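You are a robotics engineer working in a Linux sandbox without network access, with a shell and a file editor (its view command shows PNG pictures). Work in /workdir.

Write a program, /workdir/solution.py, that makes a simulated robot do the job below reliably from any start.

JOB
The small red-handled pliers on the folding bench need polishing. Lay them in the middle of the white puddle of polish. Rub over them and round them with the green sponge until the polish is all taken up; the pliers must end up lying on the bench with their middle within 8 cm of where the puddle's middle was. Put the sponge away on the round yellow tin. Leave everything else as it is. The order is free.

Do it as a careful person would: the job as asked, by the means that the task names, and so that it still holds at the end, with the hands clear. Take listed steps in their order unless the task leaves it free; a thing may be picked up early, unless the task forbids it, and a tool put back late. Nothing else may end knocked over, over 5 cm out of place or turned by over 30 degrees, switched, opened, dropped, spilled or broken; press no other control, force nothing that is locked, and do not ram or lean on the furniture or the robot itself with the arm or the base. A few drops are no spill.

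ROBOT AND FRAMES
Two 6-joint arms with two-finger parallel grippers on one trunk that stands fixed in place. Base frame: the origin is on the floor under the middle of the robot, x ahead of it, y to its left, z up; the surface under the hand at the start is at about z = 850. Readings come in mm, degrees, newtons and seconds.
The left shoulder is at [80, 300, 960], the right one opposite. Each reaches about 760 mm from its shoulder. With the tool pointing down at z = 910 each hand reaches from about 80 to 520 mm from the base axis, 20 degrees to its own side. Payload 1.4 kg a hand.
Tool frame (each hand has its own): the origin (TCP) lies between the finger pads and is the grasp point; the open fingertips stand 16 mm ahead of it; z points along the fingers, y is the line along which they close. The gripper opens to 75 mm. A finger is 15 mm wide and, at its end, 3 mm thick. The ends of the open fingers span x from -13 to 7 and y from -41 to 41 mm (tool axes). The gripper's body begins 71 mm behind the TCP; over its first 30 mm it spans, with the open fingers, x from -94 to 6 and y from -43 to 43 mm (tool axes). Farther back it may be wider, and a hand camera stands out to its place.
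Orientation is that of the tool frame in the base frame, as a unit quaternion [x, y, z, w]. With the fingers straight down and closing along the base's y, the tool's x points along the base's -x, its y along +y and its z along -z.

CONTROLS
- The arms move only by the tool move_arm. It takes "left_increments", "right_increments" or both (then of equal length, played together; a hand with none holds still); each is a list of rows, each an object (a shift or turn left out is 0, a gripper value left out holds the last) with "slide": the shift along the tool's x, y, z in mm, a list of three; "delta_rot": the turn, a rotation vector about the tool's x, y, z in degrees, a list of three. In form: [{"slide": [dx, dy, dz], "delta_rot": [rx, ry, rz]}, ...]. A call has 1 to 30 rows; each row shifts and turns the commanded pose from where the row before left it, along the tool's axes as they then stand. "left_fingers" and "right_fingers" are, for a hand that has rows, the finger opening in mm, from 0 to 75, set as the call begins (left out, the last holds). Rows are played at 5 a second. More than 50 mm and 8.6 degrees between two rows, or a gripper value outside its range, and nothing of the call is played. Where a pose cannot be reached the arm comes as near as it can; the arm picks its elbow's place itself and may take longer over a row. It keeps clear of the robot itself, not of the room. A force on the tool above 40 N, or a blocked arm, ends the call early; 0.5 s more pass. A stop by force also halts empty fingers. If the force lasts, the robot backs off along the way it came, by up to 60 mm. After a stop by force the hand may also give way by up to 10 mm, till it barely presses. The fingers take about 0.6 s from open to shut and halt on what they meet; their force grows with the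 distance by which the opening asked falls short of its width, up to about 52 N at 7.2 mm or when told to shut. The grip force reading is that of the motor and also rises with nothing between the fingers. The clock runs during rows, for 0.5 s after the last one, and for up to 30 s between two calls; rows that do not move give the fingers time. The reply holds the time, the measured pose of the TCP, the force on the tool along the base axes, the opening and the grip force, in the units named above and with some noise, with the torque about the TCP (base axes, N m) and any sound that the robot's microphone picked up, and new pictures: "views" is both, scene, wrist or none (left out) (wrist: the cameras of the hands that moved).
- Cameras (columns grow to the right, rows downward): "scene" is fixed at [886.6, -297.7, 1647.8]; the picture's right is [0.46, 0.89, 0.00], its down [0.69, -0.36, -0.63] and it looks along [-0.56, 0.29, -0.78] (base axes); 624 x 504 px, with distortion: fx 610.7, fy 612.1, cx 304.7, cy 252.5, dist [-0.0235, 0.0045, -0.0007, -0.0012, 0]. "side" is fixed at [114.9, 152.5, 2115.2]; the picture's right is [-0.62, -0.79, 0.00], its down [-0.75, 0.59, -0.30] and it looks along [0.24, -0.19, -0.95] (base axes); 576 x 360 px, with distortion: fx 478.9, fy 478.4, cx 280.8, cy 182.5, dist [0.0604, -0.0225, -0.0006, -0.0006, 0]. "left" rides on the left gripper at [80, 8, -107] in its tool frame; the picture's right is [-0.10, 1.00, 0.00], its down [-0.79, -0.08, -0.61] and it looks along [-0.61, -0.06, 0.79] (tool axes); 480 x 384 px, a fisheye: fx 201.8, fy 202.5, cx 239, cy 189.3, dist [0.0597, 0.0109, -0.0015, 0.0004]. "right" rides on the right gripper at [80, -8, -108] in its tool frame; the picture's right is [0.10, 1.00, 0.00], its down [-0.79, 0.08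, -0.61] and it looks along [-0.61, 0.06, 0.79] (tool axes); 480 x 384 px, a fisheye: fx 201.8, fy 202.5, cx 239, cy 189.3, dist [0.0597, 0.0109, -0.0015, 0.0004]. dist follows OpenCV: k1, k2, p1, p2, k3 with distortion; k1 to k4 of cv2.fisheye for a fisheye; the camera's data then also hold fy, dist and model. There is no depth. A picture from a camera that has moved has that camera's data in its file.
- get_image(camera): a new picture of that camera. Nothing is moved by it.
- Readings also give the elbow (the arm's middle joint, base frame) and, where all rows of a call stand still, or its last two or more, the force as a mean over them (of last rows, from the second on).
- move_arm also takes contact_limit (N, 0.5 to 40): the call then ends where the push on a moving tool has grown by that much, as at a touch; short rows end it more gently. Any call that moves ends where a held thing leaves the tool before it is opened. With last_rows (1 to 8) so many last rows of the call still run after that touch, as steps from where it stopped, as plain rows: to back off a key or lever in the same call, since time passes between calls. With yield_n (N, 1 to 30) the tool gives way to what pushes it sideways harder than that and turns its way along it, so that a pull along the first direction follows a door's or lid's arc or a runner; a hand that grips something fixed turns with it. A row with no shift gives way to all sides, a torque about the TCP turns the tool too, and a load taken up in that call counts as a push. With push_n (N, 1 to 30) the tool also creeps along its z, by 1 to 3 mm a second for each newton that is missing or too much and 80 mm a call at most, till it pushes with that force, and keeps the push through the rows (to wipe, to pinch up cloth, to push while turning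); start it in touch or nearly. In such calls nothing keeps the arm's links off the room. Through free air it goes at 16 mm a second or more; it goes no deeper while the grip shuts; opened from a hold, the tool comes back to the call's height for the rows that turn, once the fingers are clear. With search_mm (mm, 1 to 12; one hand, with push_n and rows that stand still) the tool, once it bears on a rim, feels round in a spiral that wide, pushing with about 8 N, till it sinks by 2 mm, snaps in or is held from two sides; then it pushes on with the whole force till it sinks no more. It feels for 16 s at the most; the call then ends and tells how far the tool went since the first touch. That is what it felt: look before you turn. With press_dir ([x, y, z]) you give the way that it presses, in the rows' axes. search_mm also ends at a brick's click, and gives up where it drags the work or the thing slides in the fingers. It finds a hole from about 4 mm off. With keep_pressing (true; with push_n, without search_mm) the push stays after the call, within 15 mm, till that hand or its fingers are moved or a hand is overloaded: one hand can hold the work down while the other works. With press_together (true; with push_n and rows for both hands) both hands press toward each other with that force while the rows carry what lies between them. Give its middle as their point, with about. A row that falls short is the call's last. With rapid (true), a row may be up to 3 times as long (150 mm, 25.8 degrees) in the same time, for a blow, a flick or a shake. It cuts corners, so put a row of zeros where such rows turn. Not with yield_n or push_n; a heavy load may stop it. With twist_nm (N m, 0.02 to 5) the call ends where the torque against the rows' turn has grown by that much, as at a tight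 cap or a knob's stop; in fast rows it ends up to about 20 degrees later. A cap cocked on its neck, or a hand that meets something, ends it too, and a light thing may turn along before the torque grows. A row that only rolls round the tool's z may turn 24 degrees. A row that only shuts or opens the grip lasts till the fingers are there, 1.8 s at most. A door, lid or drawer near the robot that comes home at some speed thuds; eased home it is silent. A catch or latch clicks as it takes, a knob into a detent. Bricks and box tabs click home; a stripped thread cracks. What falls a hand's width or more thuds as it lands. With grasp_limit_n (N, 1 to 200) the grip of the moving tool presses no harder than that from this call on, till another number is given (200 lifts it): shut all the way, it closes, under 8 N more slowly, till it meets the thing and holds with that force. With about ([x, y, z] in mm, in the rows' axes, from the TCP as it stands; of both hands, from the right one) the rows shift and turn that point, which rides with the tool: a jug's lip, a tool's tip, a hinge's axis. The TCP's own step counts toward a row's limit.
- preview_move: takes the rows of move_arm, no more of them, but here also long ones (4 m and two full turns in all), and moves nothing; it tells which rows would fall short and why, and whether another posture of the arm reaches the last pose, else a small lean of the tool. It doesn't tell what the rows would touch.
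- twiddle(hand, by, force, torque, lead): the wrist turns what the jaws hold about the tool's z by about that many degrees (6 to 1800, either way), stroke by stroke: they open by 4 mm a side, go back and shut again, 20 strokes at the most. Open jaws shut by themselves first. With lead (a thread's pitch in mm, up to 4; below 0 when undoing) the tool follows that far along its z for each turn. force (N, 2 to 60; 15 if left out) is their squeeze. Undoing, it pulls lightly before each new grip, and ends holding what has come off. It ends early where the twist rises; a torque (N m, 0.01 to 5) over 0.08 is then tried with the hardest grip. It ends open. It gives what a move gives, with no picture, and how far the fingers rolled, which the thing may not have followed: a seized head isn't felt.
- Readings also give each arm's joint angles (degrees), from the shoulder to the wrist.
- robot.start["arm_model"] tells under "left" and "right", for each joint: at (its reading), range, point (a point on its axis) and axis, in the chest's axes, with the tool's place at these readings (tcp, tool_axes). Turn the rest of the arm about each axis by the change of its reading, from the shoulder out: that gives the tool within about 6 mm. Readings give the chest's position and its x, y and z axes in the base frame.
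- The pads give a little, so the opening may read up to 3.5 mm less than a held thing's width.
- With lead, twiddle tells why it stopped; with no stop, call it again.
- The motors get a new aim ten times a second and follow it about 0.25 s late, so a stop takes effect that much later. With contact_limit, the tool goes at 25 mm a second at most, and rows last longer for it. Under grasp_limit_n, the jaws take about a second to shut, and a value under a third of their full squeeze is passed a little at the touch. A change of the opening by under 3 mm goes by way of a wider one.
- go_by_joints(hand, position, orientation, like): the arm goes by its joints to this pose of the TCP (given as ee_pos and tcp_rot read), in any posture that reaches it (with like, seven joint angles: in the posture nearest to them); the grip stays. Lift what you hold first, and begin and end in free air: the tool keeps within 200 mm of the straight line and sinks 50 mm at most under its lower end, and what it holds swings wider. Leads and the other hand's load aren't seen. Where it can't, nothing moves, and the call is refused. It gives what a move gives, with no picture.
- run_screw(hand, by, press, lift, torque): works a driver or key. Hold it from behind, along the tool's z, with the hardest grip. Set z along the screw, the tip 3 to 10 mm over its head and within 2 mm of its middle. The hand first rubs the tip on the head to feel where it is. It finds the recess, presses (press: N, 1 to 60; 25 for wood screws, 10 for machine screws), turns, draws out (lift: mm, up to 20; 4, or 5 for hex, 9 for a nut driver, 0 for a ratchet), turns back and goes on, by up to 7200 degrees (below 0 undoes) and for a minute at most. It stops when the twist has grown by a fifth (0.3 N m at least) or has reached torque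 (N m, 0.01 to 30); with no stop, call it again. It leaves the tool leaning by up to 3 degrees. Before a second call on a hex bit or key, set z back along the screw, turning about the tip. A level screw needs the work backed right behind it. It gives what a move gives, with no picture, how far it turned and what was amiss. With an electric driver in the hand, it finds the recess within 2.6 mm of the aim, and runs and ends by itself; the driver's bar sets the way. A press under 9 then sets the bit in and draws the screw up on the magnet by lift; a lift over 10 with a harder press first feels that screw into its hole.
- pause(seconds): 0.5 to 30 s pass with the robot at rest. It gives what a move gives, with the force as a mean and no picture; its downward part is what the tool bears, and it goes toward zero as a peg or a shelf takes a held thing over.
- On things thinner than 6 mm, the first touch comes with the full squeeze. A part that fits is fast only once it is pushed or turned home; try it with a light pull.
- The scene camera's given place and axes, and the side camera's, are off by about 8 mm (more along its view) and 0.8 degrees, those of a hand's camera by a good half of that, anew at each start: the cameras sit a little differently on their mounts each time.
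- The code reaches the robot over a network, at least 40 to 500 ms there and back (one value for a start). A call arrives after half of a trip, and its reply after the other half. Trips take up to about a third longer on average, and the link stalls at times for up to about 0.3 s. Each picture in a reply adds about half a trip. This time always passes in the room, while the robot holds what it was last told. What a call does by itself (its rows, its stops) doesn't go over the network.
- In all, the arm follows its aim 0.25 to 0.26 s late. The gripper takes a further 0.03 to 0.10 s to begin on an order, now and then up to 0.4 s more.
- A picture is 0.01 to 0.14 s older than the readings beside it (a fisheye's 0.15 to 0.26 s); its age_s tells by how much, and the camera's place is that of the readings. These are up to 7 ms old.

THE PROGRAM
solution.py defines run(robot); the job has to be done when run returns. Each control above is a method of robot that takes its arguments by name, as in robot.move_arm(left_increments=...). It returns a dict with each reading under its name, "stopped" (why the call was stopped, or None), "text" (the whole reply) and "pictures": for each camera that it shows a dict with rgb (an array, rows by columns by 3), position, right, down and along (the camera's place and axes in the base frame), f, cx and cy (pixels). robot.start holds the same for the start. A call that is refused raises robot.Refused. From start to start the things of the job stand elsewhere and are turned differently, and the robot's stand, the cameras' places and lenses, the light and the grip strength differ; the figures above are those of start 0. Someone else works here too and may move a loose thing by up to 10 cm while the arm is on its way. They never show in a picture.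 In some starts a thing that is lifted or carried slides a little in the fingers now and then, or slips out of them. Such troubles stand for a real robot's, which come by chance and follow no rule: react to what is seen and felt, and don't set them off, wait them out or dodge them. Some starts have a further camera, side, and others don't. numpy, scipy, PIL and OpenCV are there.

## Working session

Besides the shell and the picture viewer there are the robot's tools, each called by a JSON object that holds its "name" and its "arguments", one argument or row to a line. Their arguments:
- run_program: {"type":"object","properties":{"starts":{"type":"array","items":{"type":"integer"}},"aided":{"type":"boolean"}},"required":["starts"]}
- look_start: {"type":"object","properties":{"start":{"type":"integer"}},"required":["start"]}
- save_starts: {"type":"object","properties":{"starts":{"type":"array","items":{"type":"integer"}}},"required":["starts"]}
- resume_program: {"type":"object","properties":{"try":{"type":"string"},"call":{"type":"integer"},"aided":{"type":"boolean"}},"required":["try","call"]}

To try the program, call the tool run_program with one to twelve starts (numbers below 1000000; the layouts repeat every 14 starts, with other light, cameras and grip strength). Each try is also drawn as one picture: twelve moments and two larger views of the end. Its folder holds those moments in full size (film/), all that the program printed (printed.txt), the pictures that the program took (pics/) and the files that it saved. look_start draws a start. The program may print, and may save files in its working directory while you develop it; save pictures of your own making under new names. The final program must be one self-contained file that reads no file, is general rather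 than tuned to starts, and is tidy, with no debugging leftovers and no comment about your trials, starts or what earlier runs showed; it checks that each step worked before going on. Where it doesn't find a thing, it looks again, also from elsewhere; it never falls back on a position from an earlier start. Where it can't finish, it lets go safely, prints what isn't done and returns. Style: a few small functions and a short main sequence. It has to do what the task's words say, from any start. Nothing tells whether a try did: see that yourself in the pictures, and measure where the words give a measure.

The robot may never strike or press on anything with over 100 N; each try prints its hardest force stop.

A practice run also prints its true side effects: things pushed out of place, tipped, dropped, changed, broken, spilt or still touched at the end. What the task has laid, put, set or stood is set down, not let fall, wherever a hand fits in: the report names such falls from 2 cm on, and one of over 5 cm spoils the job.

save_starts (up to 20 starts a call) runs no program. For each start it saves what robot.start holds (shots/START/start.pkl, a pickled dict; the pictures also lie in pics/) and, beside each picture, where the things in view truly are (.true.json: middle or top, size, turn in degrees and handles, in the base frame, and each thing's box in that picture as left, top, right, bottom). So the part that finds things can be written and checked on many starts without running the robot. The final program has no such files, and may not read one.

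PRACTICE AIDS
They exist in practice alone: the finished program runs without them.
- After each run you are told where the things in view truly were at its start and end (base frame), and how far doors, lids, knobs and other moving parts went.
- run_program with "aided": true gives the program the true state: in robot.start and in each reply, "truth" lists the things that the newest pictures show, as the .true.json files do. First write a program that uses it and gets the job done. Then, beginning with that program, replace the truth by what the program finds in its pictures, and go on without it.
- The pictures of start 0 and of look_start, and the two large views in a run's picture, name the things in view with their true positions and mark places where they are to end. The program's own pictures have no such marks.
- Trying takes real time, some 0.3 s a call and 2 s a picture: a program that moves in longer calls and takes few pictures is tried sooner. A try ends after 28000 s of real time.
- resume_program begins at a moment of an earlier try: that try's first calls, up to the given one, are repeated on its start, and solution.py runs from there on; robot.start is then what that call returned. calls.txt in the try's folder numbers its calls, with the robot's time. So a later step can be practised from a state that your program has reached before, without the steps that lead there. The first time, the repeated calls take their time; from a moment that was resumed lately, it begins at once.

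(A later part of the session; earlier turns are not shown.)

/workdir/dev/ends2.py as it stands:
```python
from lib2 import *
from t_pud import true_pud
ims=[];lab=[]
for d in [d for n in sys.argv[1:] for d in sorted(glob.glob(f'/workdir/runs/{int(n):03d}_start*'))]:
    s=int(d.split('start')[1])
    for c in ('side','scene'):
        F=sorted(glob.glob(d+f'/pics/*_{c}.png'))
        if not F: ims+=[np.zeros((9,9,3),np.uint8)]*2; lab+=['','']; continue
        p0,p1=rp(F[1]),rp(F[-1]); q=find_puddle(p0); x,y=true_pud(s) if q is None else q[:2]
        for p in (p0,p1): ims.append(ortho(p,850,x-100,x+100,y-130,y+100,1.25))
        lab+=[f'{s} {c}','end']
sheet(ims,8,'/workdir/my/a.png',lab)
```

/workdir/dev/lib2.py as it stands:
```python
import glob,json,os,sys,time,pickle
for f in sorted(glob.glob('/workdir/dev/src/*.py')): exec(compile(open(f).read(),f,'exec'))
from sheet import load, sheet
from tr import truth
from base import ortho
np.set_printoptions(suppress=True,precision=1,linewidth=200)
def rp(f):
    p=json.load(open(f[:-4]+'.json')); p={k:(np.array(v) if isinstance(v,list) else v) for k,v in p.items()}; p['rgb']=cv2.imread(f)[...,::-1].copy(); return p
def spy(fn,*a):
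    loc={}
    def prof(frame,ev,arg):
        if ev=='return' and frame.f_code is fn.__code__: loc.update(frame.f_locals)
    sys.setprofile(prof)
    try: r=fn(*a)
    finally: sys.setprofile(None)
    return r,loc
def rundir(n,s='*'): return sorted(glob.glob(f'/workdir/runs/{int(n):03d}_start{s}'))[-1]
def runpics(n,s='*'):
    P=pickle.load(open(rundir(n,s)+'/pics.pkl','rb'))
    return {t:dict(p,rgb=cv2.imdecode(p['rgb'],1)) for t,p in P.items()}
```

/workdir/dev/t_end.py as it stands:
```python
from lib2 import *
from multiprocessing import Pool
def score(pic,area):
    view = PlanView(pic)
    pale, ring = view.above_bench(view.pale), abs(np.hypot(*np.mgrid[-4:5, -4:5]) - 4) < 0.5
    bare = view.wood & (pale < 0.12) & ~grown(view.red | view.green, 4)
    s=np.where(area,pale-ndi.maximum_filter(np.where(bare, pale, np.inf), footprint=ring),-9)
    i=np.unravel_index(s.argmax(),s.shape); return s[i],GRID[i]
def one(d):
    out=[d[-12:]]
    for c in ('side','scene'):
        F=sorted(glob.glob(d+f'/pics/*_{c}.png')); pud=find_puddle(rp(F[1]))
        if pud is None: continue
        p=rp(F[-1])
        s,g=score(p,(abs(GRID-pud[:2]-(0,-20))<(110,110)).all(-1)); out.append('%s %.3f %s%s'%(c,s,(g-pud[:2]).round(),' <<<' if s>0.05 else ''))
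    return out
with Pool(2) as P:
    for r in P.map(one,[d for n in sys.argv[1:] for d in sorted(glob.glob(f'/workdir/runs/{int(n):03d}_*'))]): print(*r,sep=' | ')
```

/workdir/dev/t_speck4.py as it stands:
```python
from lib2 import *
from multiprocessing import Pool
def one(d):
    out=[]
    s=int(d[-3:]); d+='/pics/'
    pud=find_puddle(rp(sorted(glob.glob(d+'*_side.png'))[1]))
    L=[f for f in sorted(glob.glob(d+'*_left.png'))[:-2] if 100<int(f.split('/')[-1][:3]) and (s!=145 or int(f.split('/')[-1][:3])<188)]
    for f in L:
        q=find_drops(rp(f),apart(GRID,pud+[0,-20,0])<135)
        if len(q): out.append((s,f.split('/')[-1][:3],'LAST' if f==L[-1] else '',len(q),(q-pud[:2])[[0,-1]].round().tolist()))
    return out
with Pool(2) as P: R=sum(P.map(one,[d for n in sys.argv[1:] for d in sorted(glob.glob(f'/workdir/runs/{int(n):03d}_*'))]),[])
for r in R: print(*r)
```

View /workdir/my/a.png

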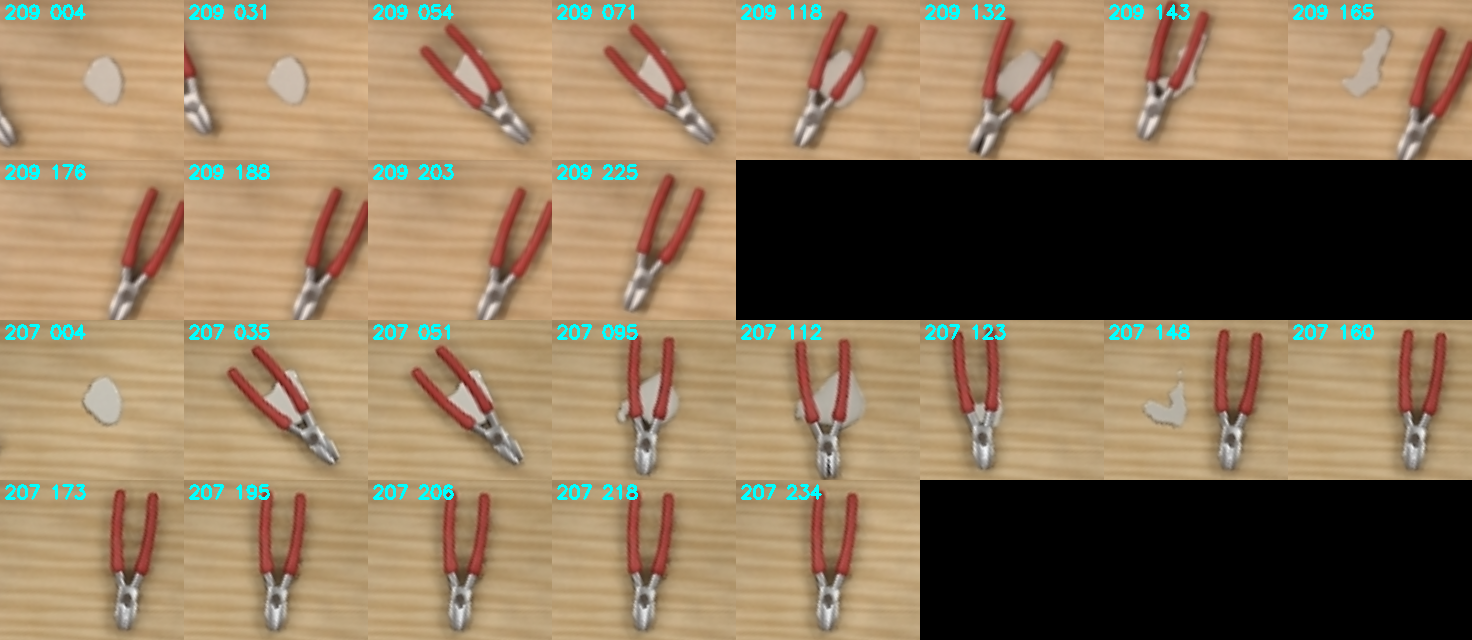

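View /workdir/runs/050_start209/film.png

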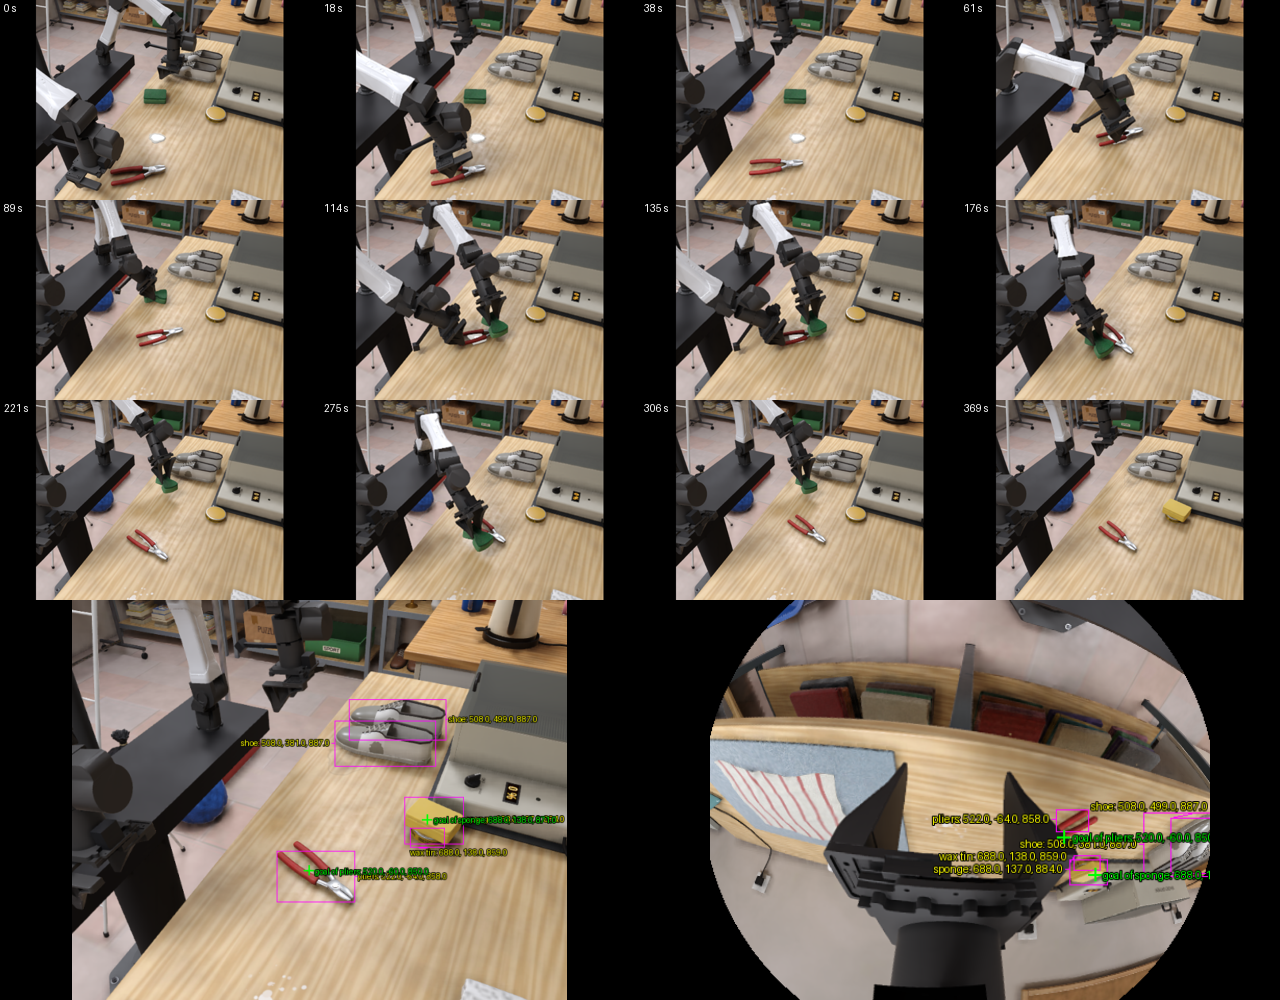

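{"name": "run_program", "arguments": {
  "starts": [212,213,214,215,216,217,218,219,220,221,223,224]
}}

```text
start 212: the program ran to its end; ended at 307 s after 155 calls; force stops 0; side effects: none; picture: runs/051_start212/film.png
truly, at the start (base frame, mm): pliers middle [525.0, -188.0, 858.0], turned 39.0 degrees; folding bench top [688.0, -250.0, 850.0], turned -90.0 degrees; sponge middle [381.0, 97.0, 866.0]; wax tin middle [613.0, 244.0, 859.0], turned -37.0 degrees; shoe middle [508.0, 431.0, 887.0], turned -90.0 degrees; shoe middle [508.0, 549.0, 887.0], turned -90.0 degrees; shoe dryer dial middle [738.0, 305.0, 914.0], turned to 0.0 degrees (shut 0.0, open 90.0); ironing pad middle [578.0, -650.0, 854.0], turned -90.0 degrees; tea towel middle [578.0, -653.0, 859.0], its own corners [[429.0, -456.0, 859.0], [429.0, -818.0, 862.0], [709.0, -837.0, 860.0], [708.0, -476.0, 865.0]], 100% lying open
truly, at the end (base frame, mm): pliers middle [530.0, 32.0, 858.0], turned -3.0 degrees; folding bench top [688.0, -250.0, 850.0], turned -90.0 degrees; sponge middle [611.0, 242.0, 884.0]; wax tin middle [613.0, 244.0, 859.0], turned -37.0 degrees; shoe middle [508.0, 431.0, 887.0], turned -90.0 degrees; shoe middle [508.0, 549.0, 887.0], turned -90.0 degrees
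truly, parts that move: shoe dryer dial turns from 0 (shut) to 90 (open) degrees: 0 at the start, 0 to 0 on the way, 0 at the end; shoe dryer lid turns from 0 (shut) to 100 (open) degrees: -0 at the start, -0 to -0 on the way, -0 at the end

start 213: the program ran to its end; ended at 414 s after 226 calls; force stops 0; side effects: none; picture: runs/051_start213/film.png
truly, at the start (base frame, mm): pliers middle [428.0, -176.0, 858.0], turned -18.0 degrees; folding bench top [688.0, -300.0, 850.0], turned -90.0 degrees; sponge middle [433.0, 175.0, 866.0]; wax tin middle [613.0, 130.0, 859.0], turned 59.0 degrees; shoe middle [508.0, 381.0, 887.0], turned -90.0 degrees; shoe middle [508.0, 499.0, 887.0], turned -90.0 degrees; shoe dryer dial middle [738.0, 255.0, 914.0], turned to 0.0 degrees (shut 0.0, open 90.0); ironing pad middle [578.0, -700.0, 854.0], turned -90.0 degrees; tea towel middle [578.0, -703.0, 859.0], its own corners [[429.0, -506.0, 859.0], [429.0, -868.0, 862.0], [709.0, -887.0, 860.0], [708.0, -526.0, 865.0]], 100% lying open
truly, at the end (base frame, mm): pliers middle [534.0, -19.0, 858.0], turned -17.0 degrees; folding bench top [688.0, -300.0, 850.0], turned -90.0 degrees; sponge middle [608.0, 131.0, 884.0]; wax tin middle [613.0, 130.0, 859.0], turned 59.0 degrees; shoe middle [508.0, 381.0, 887.0], turned -90.0 degrees; shoe middle [508.0, 499.0, 887.0], turned -90.0 degrees
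truly, parts that move: shoe dryer dial turns from 0 (shut) to 90 (open) degrees: 0 at the start, 0 to 0 on the way, 0 at the end; shoe dryer lid turns from 0 (shut) to 100 (open) degrees: -0 at the start, -0 to -0 on the way, -0 at the end
Trouble: the pliers slipped out of the right hand.
Trouble: the right hand does not find the pliers.

start 214: the program ran to its end; ended at 365 s after 190 calls; force stops 0; side effects: none; picture: runs/051_start214/film.png
truly, at the start (base frame, mm): pliers middle [504.0, -169.0, 858.0], turned -20.0 degrees; folding bench top [688.0, -300.0, 850.0], turned -90.0 degrees; sponge middle [389.0, 161.0, 866.0]; wax tin middle [569.0, 119.0, 859.0], turned 100.0 degrees; shoe middle [508.0, 381.0, 887.0], turned -90.0 degrees; shoe middle [508.0, 499.0, 887.0], turned -90.0 degrees; shoe dryer dial middle [738.0, 255.0, 914.0], turned to 0.0 degrees (shut 0.0, open 90.0); ironing pad middle [578.0, -700.0, 854.0], turned -90.0 degrees; tea towel middle [578.0, -703.0, 859.0], its own corners [[429.0, -506.0, 859.0], [429.0, -868.0, 862.0], [709.0, -887.0, 860.0], [708.0, -526.0, 865.0]], 100% lying open
truly, at the end (base frame, mm): pliers middle [529.0, -25.0, 858.0], turned -20.0 degrees; folding bench top [688.0, -300.0, 850.0], turned -90.0 degrees; sponge middle [560.0, 119.0, 884.0]; wax tin middle [569.0, 119.0, 859.0], turned 100.0 degrees; shoe middle [508.0, 381.0, 887.0], turned -90.0 degrees; shoe middle [508.0, 499.0, 887.0], turned -90.0 degrees
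truly, parts that move: shoe dryer dial turns from 0 (shut) to 90 (open) degrees: 0 at the start, 0 to 0 on the way, 0 at the end
Trouble: the pliers slipped out of the right hand.

start 215: the program ran to its end; ended at 407 s after 178 calls; force stops 0; side effects: none; picture: runs/051_start215/film.png
truly, at the start (base frame, mm): pliers middle [425.0, -103.0, 858.0], turned -100.0 degrees; folding bench top [688.0, -300.0, 850.0], turned -90.0 degrees; sponge middle [431.0, 83.0, 866.0]; wax tin middle [515.0, 200.0, 859.0], turned 6.0 degrees; shoe middle [508.0, 381.0, 887.0], turned -90.0 degrees; shoe middle [508.0, 499.0, 887.0], turned -90.0 degrees; shoe dryer dial middle [738.0, 255.0, 914.0], turned to 0.0 degrees (shut 0.0, open 90.0); ironing pad middle [578.0, -700.0, 854.0], turned -90.0 degrees; tea towel middle [578.0, -703.0, 859.0], its own corners [[429.0, -506.0, 859.0], [429.0, -868.0, 862.0], [709.0, -887.0, 860.0], [708.0, -526.0, 865.0]], 100% lying open
truly, at the end (base frame, mm): pliers middle [539.0, -16.0, 858.0], turned 158.0 degrees; folding bench top [688.0, -300.0, 850.0], turned -90.0 degrees; sponge middle [517.0, 196.0, 884.0]; wax tin middle [515.0, 200.0, 859.0], turned 6.0 degrees; shoe middle [508.0, 381.0, 887.0], turned -90.0 degrees; shoe middle [508.0, 499.0, 887.0], turned -90.0 degrees
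truly, parts that move: shoe dryer dial turns from 0 (shut) to 90 (open) degrees: 0 at the start, 0 to 0 on the way, 0 at the end; shoe dryer lid turns from 0 (shut) to 100 (open) degrees: -0 at the start, -0 to -0 on the way, -0 at the end

start 216: the program ran to its end; ended at 486 s after 216 calls; force stops 0; side effects: none; picture: runs/051_start216/film.png
truly, at the start (base frame, mm): pliers middle [446.0, -265.0, 858.0], turned -167.0 degrees; folding bench top [688.0, -250.0, 850.0], turned -90.0 degrees; sponge middle [395.0, 20.0, 866.0]; wax tin middle [545.0, 241.0, 859.0], turned 117.0 degrees; shoe middle [508.0, 431.0, 887.0], turned -90.0 degrees; shoe middle [508.0, 549.0, 887.0], turned -90.0 degrees; shoe dryer dial middle [738.0, 305.0, 914.0], turned to 0.0 degrees (shut 0.0, open 90.0); ironing pad middle [578.0, -650.0, 854.0], turned -90.0 degrees; tea towel middle [578.0, -653.0, 859.0], its own corners [[429.0, -456.0, 859.0], [429.0, -818.0, 862.0], [709.0, -837.0, 860.0], [708.0, -476.0, 865.0]], 100% lying open
truly, at the end (base frame, mm): pliers middle [522.0, 9.0, 858.0], turned 177.0 degrees; folding bench top [688.0, -250.0, 850.0], turned -90.0 degrees; sponge middle [540.0, 242.0, 884.0]; wax tin middle [545.0, 241.0, 859.0], turned 117.0 degrees; shoe middle [508.0, 431.0, 887.0], turned -90.0 degrees; shoe middle [508.0, 549.0, 887.0], turned -90.0 degrees
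truly, parts that move: shoe dryer dial turns from 0 (shut) to 90 (open) degrees: 0 at the start, 0 to 0 on the way, 0 at the end; shoe dryer lid turns from 0 (shut) to 100 (open) degrees: -0 at the start, -0 to -0 on the way, -0 at the end
Trouble: the right hand does not find the pliers.

start 217: the program ran to its end; ended at 335 s after 154 calls; force stops 0; side effects: none; picture: runs/051_start217/film.png
truly, at the start (base frame, mm): pliers middle [433.0, -94.0, 858.0], turned 2.0 degrees; folding bench top [688.0, -250.0, 850.0], turned -90.0 degrees; sponge middle [483.0, 139.0, 866.0]; wax tin middle [684.0, 131.0, 859.0], turned 46.0 degrees; shoe middle [508.0, 431.0, 887.0], turned -90.0 degrees; shoe middle [508.0, 549.0, 887.0], turned -90.0 degrees; shoe dryer dial middle [738.0, 305.0, 914.0], turned to 0.0 degrees (shut 0.0, open 90.0); ironing pad middle [578.0, -650.0, 854.0], turned -90.0 degrees; tea towel middle [578.0, -653.0, 859.0], its own corners [[429.0, -456.0, 859.0], [429.0, -818.0, 862.0], [709.0, -837.0, 860.0], [708.0, -476.0, 865.0]], 100% lying open
truly, at the end (base frame, mm): pliers middle [524.0, 29.0, 858.0], turned 0.0 degrees; folding bench top [688.0, -250.0, 850.0], turned -90.0 degrees; sponge middle [675.0, 132.0, 884.0]; wax tin middle [684.0, 131.0, 859.0], turned 46.0 degrees; shoe middle [508.0, 431.0, 887.0], turned -90.0 degrees; shoe middle [508.0, 549.0, 887.0], turned -90.0 degrees
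truly, parts that move: shoe dryer dial turns from 0 (shut) to 90 (open) degrees: 0 at the start, 0 to 0 on the way, 0 at the end; shoe dryer lid turns from 0 (shut) to 100 (open) degrees: -0 at the start, -0 to -0 on the way, -0 at the end

start 218: the program ran to its end; ended at 449 s after 192 calls; force stops 0; side effects: none; picture: runs/051_start218/film.png
truly, at the start (base frame, mm): pliers middle [494.0, -184.0, 858.0], turned 92.0 degrees; folding bench top [738.0, -250.0, 850.0], turned -90.0 degrees; sponge middle [436.0, 196.0, 866.0]; wax tin middle [570.0, 276.0, 859.0], turned 26.0 degrees; shoe middle [558.0, 431.0, 887.0], turned -90.0 degrees; shoe middle [558.0, 549.0, 887.0], turned -90.0 degrees; shoe dryer dial middle [788.0, 305.0, 914.0], turned to 0.0 degrees (shut 0.0, open 90.0); ironing pad middle [628.0, -650.0, 854.0], turned -90.0 degrees; tea towel middle [628.0, -653.0, 859.0], its own corners [[479.0, -456.0, 859.0], [479.0, -818.0, 862.0], [759.0, -837.0, 860.0], [758.0, -476.0, 865.0]], 100% lying open
truly, at the end (base frame, mm): pliers middle [578.0, 30.0, 858.0], turned 2.0 degrees; folding bench top [738.0, -250.0, 850.0], turned -90.0 degrees; sponge middle [574.0, 272.0, 884.0]; wax tin middle [570.0, 276.0, 859.0], turned 26.0 degrees; shoe middle [558.0, 431.0, 887.0], turned -90.0 degrees; shoe middle [558.0, 549.0, 887.0], turned -90.0 degrees
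truly, parts that move: shoe dryer dial turns from 0 (shut) to 90 (open) degrees: 0 at the start, 0 to 0 on the way, 0 at the end; shoe dryer lid turns from 0 (shut) to 100 (open) degrees: -0 at the start, -0 to -0 on the way, -0 at the end
Trouble: the right hand does not find the pliers.

start 219: the program ran to its end; ended at 333 s after 158 calls; force stops 0; side effects: none; picture: runs/051_start219/film.png
truly, at the start (base frame, mm): pliers middle [548.0, -188.0, 858.0], turned -116.0 degrees; folding bench top [688.0, -200.0, 850.0], turned -90.0 degrees; sponge middle [507.0, 209.0, 866.0]; wax tin middle [561.0, 339.0, 859.0], turned 59.0 degrees; shoe middle [508.0, 481.0, 887.0], turned -90.0 degrees; shoe middle [508.0, 599.0, 887.0], turned -90.0 degrees; shoe dryer dial middle [738.0, 355.0, 914.0], turned to 0.0 degrees (shut 0.0, open 90.0); ironing pad middle [578.0, -600.0, 854.0], turned -90.0 degrees; tea towel middle [578.0, -603.0, 859.0], its own corners [[429.0, -406.0, 859.0], [429.0, -768.0, 862.0], [709.0, -787.0, 860.0], [708.0, -426.0, 865.0]], 100% lying open
truly, at the end (base frame, mm): pliers middle [515.0, 91.0, 858.0], turned -168.0 degrees; folding bench top [688.0, -200.0, 850.0], turned -90.0 degrees; sponge middle [553.0, 340.0, 884.0]; wax tin middle [561.0, 339.0, 859.0], turned 59.0 degrees; shoe middle [508.0, 481.0, 887.0], turned -90.0 degrees; shoe middle [508.0, 599.0, 887.0], turned -90.0 degrees; ironing pad middle [578.0, -600.0, 854.0], turned -90.0 degrees; tea towel middle [578.0, -603.0, 859.0], its own corners [[429.0, -406.0, 859.0], [429.0, -768.0, 862.0], [709.0, -787.0, 860.0], [708.0, -426.0, 865.0]], 100% lying open
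truly, parts that move: shoe dryer dial turns from 0 (shut) to 90 (open) degrees: 0 at the start, 0 to 0 on the way, 0 at the end; shoe dryer lid turns from 0 (shut) to 100 (open) degrees: -0 at the start, -0 to -0 on the way, -0 at the end

start 220: the program ran to its end; ended at 351 s after 169 calls; force stops 0; side effects: none; picture: runs/051_start220/film.png
truly, at the start (base frame, mm): pliers middle [403.0, -222.0, 858.0], turned -166.0 degrees; folding bench top [688.0, -300.0, 850.0], turned -90.0 degrees; sponge middle [409.0, 110.0, 866.0]; wax tin middle [682.0, 118.0, 859.0], turned -103.0 degrees; shoe middle [508.0, 381.0, 887.0], turned -90.0 degrees; shoe middle [508.0, 499.0, 887.0], turned -90.0 degrees; shoe dryer dial middle [738.0, 255.0, 914.0], turned to 0.0 degrees (shut 0.0, open 90.0); ironing pad middle [578.0, -700.0, 854.0], turned -90.0 degrees; tea towel middle [578.0, -703.0, 859.0], its own corners [[429.0, -506.0, 859.0], [429.0, -868.0, 862.0], [709.0, -887.0, 860.0], [708.0, -526.0, 865.0]], 100% lying open
truly, at the end (base frame, mm): pliers middle [543.0, -12.0, 858.0], turned 157.0 degrees; folding bench top [688.0, -300.0, 850.0], turned -90.0 degrees; sponge middle [682.0, 122.0, 884.0]; wax tin middle [682.0, 118.0, 859.0], turned -103.0 degrees; shoe middle [508.0, 381.0, 887.0], turned -90.0 degrees; shoe middle [508.0, 499.0, 887.0], turned -90.0 degrees
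truly, parts that move: shoe dryer dial turns from 0 (shut) to 90 (open) degrees: 0 at the start, 0 to 0 on the way, 0 at the end; shoe dryer lid turns from 0 (shut) to 100 (open) degrees: -0 at the start, -0 to -0 on the way, -0 at the end

start 221: the program ran to its end; ended at 296 s after 158 calls; force stops 0; side effects: none; picture: runs/051_start221/film.png
truly, at the start (base frame, mm): pliers middle [585.0, -230.0, 858.0], turned 91.0 degrees; folding bench top [688.0, -250.0, 850.0], turned -90.0 degrees; sponge middle [462.0, 255.0, 866.0]; wax tin middle [636.0, 168.0, 859.0], turned 155.0 degrees; shoe middle [508.0, 431.0, 887.0], turned -90.0 degrees; shoe middle [508.0, 549.0, 887.0], turned -90.0 degrees; shoe dryer dial middle [738.0, 305.0, 914.0], turned to 0.0 degrees (shut 0.0, open 90.0); ironing pad middle [578.0, -650.0, 854.0], turned -90.0 degrees; tea towel middle [578.0, -653.0, 859.0], its own corners [[429.0, -456.0, 859.0], [429.0, -818.0, 862.0], [709.0, -837.0, 860.0], [708.0, -476.0, 865.0]], 100% lying open
truly, at the end (base frame, mm): pliers middle [530.0, 23.0, 858.0], turned -10.0 degrees; folding bench top [688.0, -250.0, 850.0], turned -90.0 degrees; sponge middle [643.0, 166.0, 884.0]; wax tin middle [636.0, 168.0, 859.0], turned 155.0 degrees; shoe middle [508.0, 431.0, 887.0], turned -90.0 degrees; shoe middle [508.0, 549.0, 887.0], turned -90.0 degrees
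truly, parts that move: shoe dryer dial turns from 0 (shut) to 90 (open) degrees: 0 at the start, 0 to 0 on the way, 0 at the end; shoe dryer lid turns from 0 (shut) to 100 (open) degrees: -0 at the start, -0 to -0 on the way, -0 at the end

start 223: the program ran to its end; ended at 320 s after 168 calls; force stops 0; side effects: none; picture: runs/051_start223/film.png
truly, at the start (base frame, mm): pliers middle [532.0, -227.0, 858.0], turned 36.0 degrees; folding bench top [688.0, -300.0, 850.0], turned -90.0 degrees; sponge middle [424.0, 138.0, 866.0]; wax tin middle [688.0, 138.0, 859.0], turned -31.0 degrees; shoe middle [508.0, 381.0, 887.0], turned -90.0 degrees; shoe middle [508.0, 499.0, 887.0], turned -90.0 degrees; shoe dryer dial middle [738.0, 255.0, 914.0], turned to 0.0 degrees (shut 0.0, open 90.0); ironing pad middle [578.0, -700.0, 854.0], turned -90.0 degrees; tea towel middle [578.0, -703.0, 859.0], its own corners [[429.0, -506.0, 859.0], [429.0, -868.0, 862.0], [709.0, -887.0, 860.0], [708.0, -526.0, 865.0]], 100% lying open
truly, at the end (base frame, mm): pliers middle [534.0, -19.0, 858.0], turned -19.0 degrees; folding bench top [688.0, -300.0, 850.0], turned -90.0 degrees; sponge middle [689.0, 135.0, 884.0]; wax tin middle [688.0, 138.0, 859.0], turned -31.0 degrees; shoe middle [508.0, 381.0, 887.0], turned -90.0 degrees; shoe middle [508.0, 499.0, 887.0], turned -90.0 degrees
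truly, parts that move: shoe dryer dial turns from 0 (shut) to 90 (open) degrees: 0 at the start, 0 to 0 on the way, 0 at the end; shoe dryer lid turns from 0 (shut) to 100 (open) degrees: -0 at the start, -0 to -0 on the way, -0 at the end
Trouble: the right hand does not find the pliers.

start 224: the program ran to its end; ended at 490 s after 207 calls; force stops 0; side effects: none; picture: runs/051_start224/film.png
truly, at the start (base frame, mm): pliers middle [454.0, -261.0, 858.0], turned 3.0 degrees; folding bench top [738.0, -400.0, 850.0], turned -90.0 degrees; sponge middle [462.0, 93.0, 866.0]; wax tin middle [687.0, 18.0, 859.0], turned 64.0 degrees; shoe middle [558.0, 281.0, 887.0], turned -90.0 degrees; shoe middle [558.0, 399.0, 887.0], turned -90.0 degrees; shoe dryer dial middle [788.0, 155.0, 914.0], turned to 0.0 degrees (shut 0.0, open 90.0)
truly, at the end (base frame, mm): pliers middle [573.0, -161.0, 858.0], turned -41.0 degrees; folding bench top [738.0, -400.0, 850.0], turned -90.0 degrees; sponge middle [689.0, 21.0, 884.0]; wax tin middle [687.0, 18.0, 859.0], turned 64.0 degrees; shoe middle [558.0, 281.0, 887.0], turned -90.0 degrees; shoe middle [558.0, 399.0, 887.0], turned -90.0 degrees
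truly, parts that move: shoe dryer dial turns from 0 (shut) to 90 (open) degrees: 0 at the start, 0 to 0 on the way, 0 at the end; shoe dryer lid turns from 0 (shut) to 100 (open) degrees: -0 at the start, -0 to -0 on the way, -0 at the end
Trouble: the right hand does not find the pliers.
```

```bash
cd /workdir/dev; python3 ends2.py 051; python3 t_speck4.py 051; python3 t_end.py 051
```

```text
215 165  3 [[-5.0, -95.0], [-3.0, -93.0]]
216 190  1 [[-7.0, -73.0], [-7.0, -73.0]]
220 159  1 [[-19.0, -59.0], [-19.0, -59.0]]
051_start212 | side 0.019 [-83. -32.] | scene 0.015 [-61.  13.]
051_start213 | side 0.030 [-24.  62.] | scene 0.018 [-104. -111.]
051_start214 | side 0.025 [  70. -127.] | scene 0.018 [-48. -73.]
051_start215 | side 0.031 [-97. -45.] | scene 0.030 [102.  50.]
051_start216 | side 0.021 [55.  9.] | scene 0.020 [-84. -10.]
051_start217 | side 0.018 [-90.  71.] | scene 0.025 [60.  4.]
051_start218 | side 0.027 [  6. -21.] | scene 0.013 [-11.  -0.]
051_start219 | side 0.032 [78. 59.] | scene 0.022 [-29.  72.]
051_start220 | side 0.026 [-95. -11.] | scene 0.030 [43. 74.]
051_start221 | side 0.015 [-30.  48.] | scene 0.011 [-83.  -5.]
051_start223 | side 0.036 [-28.  64.] | scene 0.028 [-107. -122.]
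051_start224 | side 0.019 [-9. 85.] | scene 0.025 [102.  80.]
```

View /workdir/my/a.png

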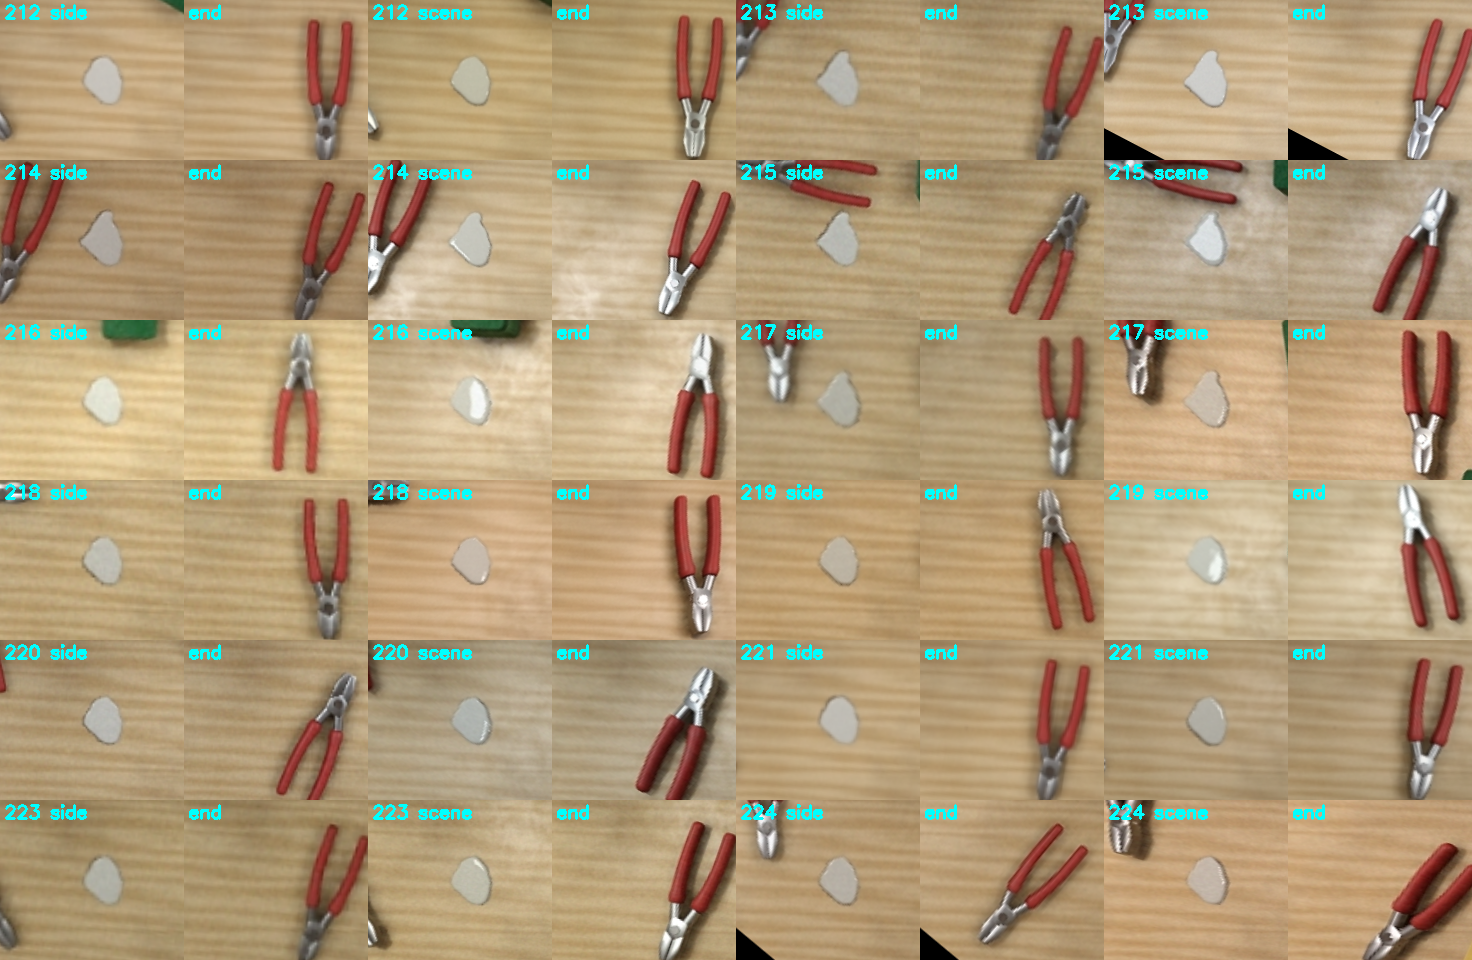

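```bash
cd /workdir; md5sum solution.py runs/050_start200/solution.py runs/051_start224/solution.py; grep -nE 'open\(|pickle|truth|imwrite|imread' solution.py; grep -n 'print(' solution.py
```

```text
c2840984ed1cbac296d141ddc87c3775  solution.py
c2840984ed1cbac296d141ddc87c3775  runs/050_start200/solution.py
c2840984ed1cbac296d141ddc87c3775  runs/051_start224/solution.py
906:        print("Not done: polish still shows on the bench.")
982:                print(f"Trouble: {trouble}.")
989:        print("Not done: nothing was moved, since the things were not found.")
998:            print(f"Not done: {what}.")
```

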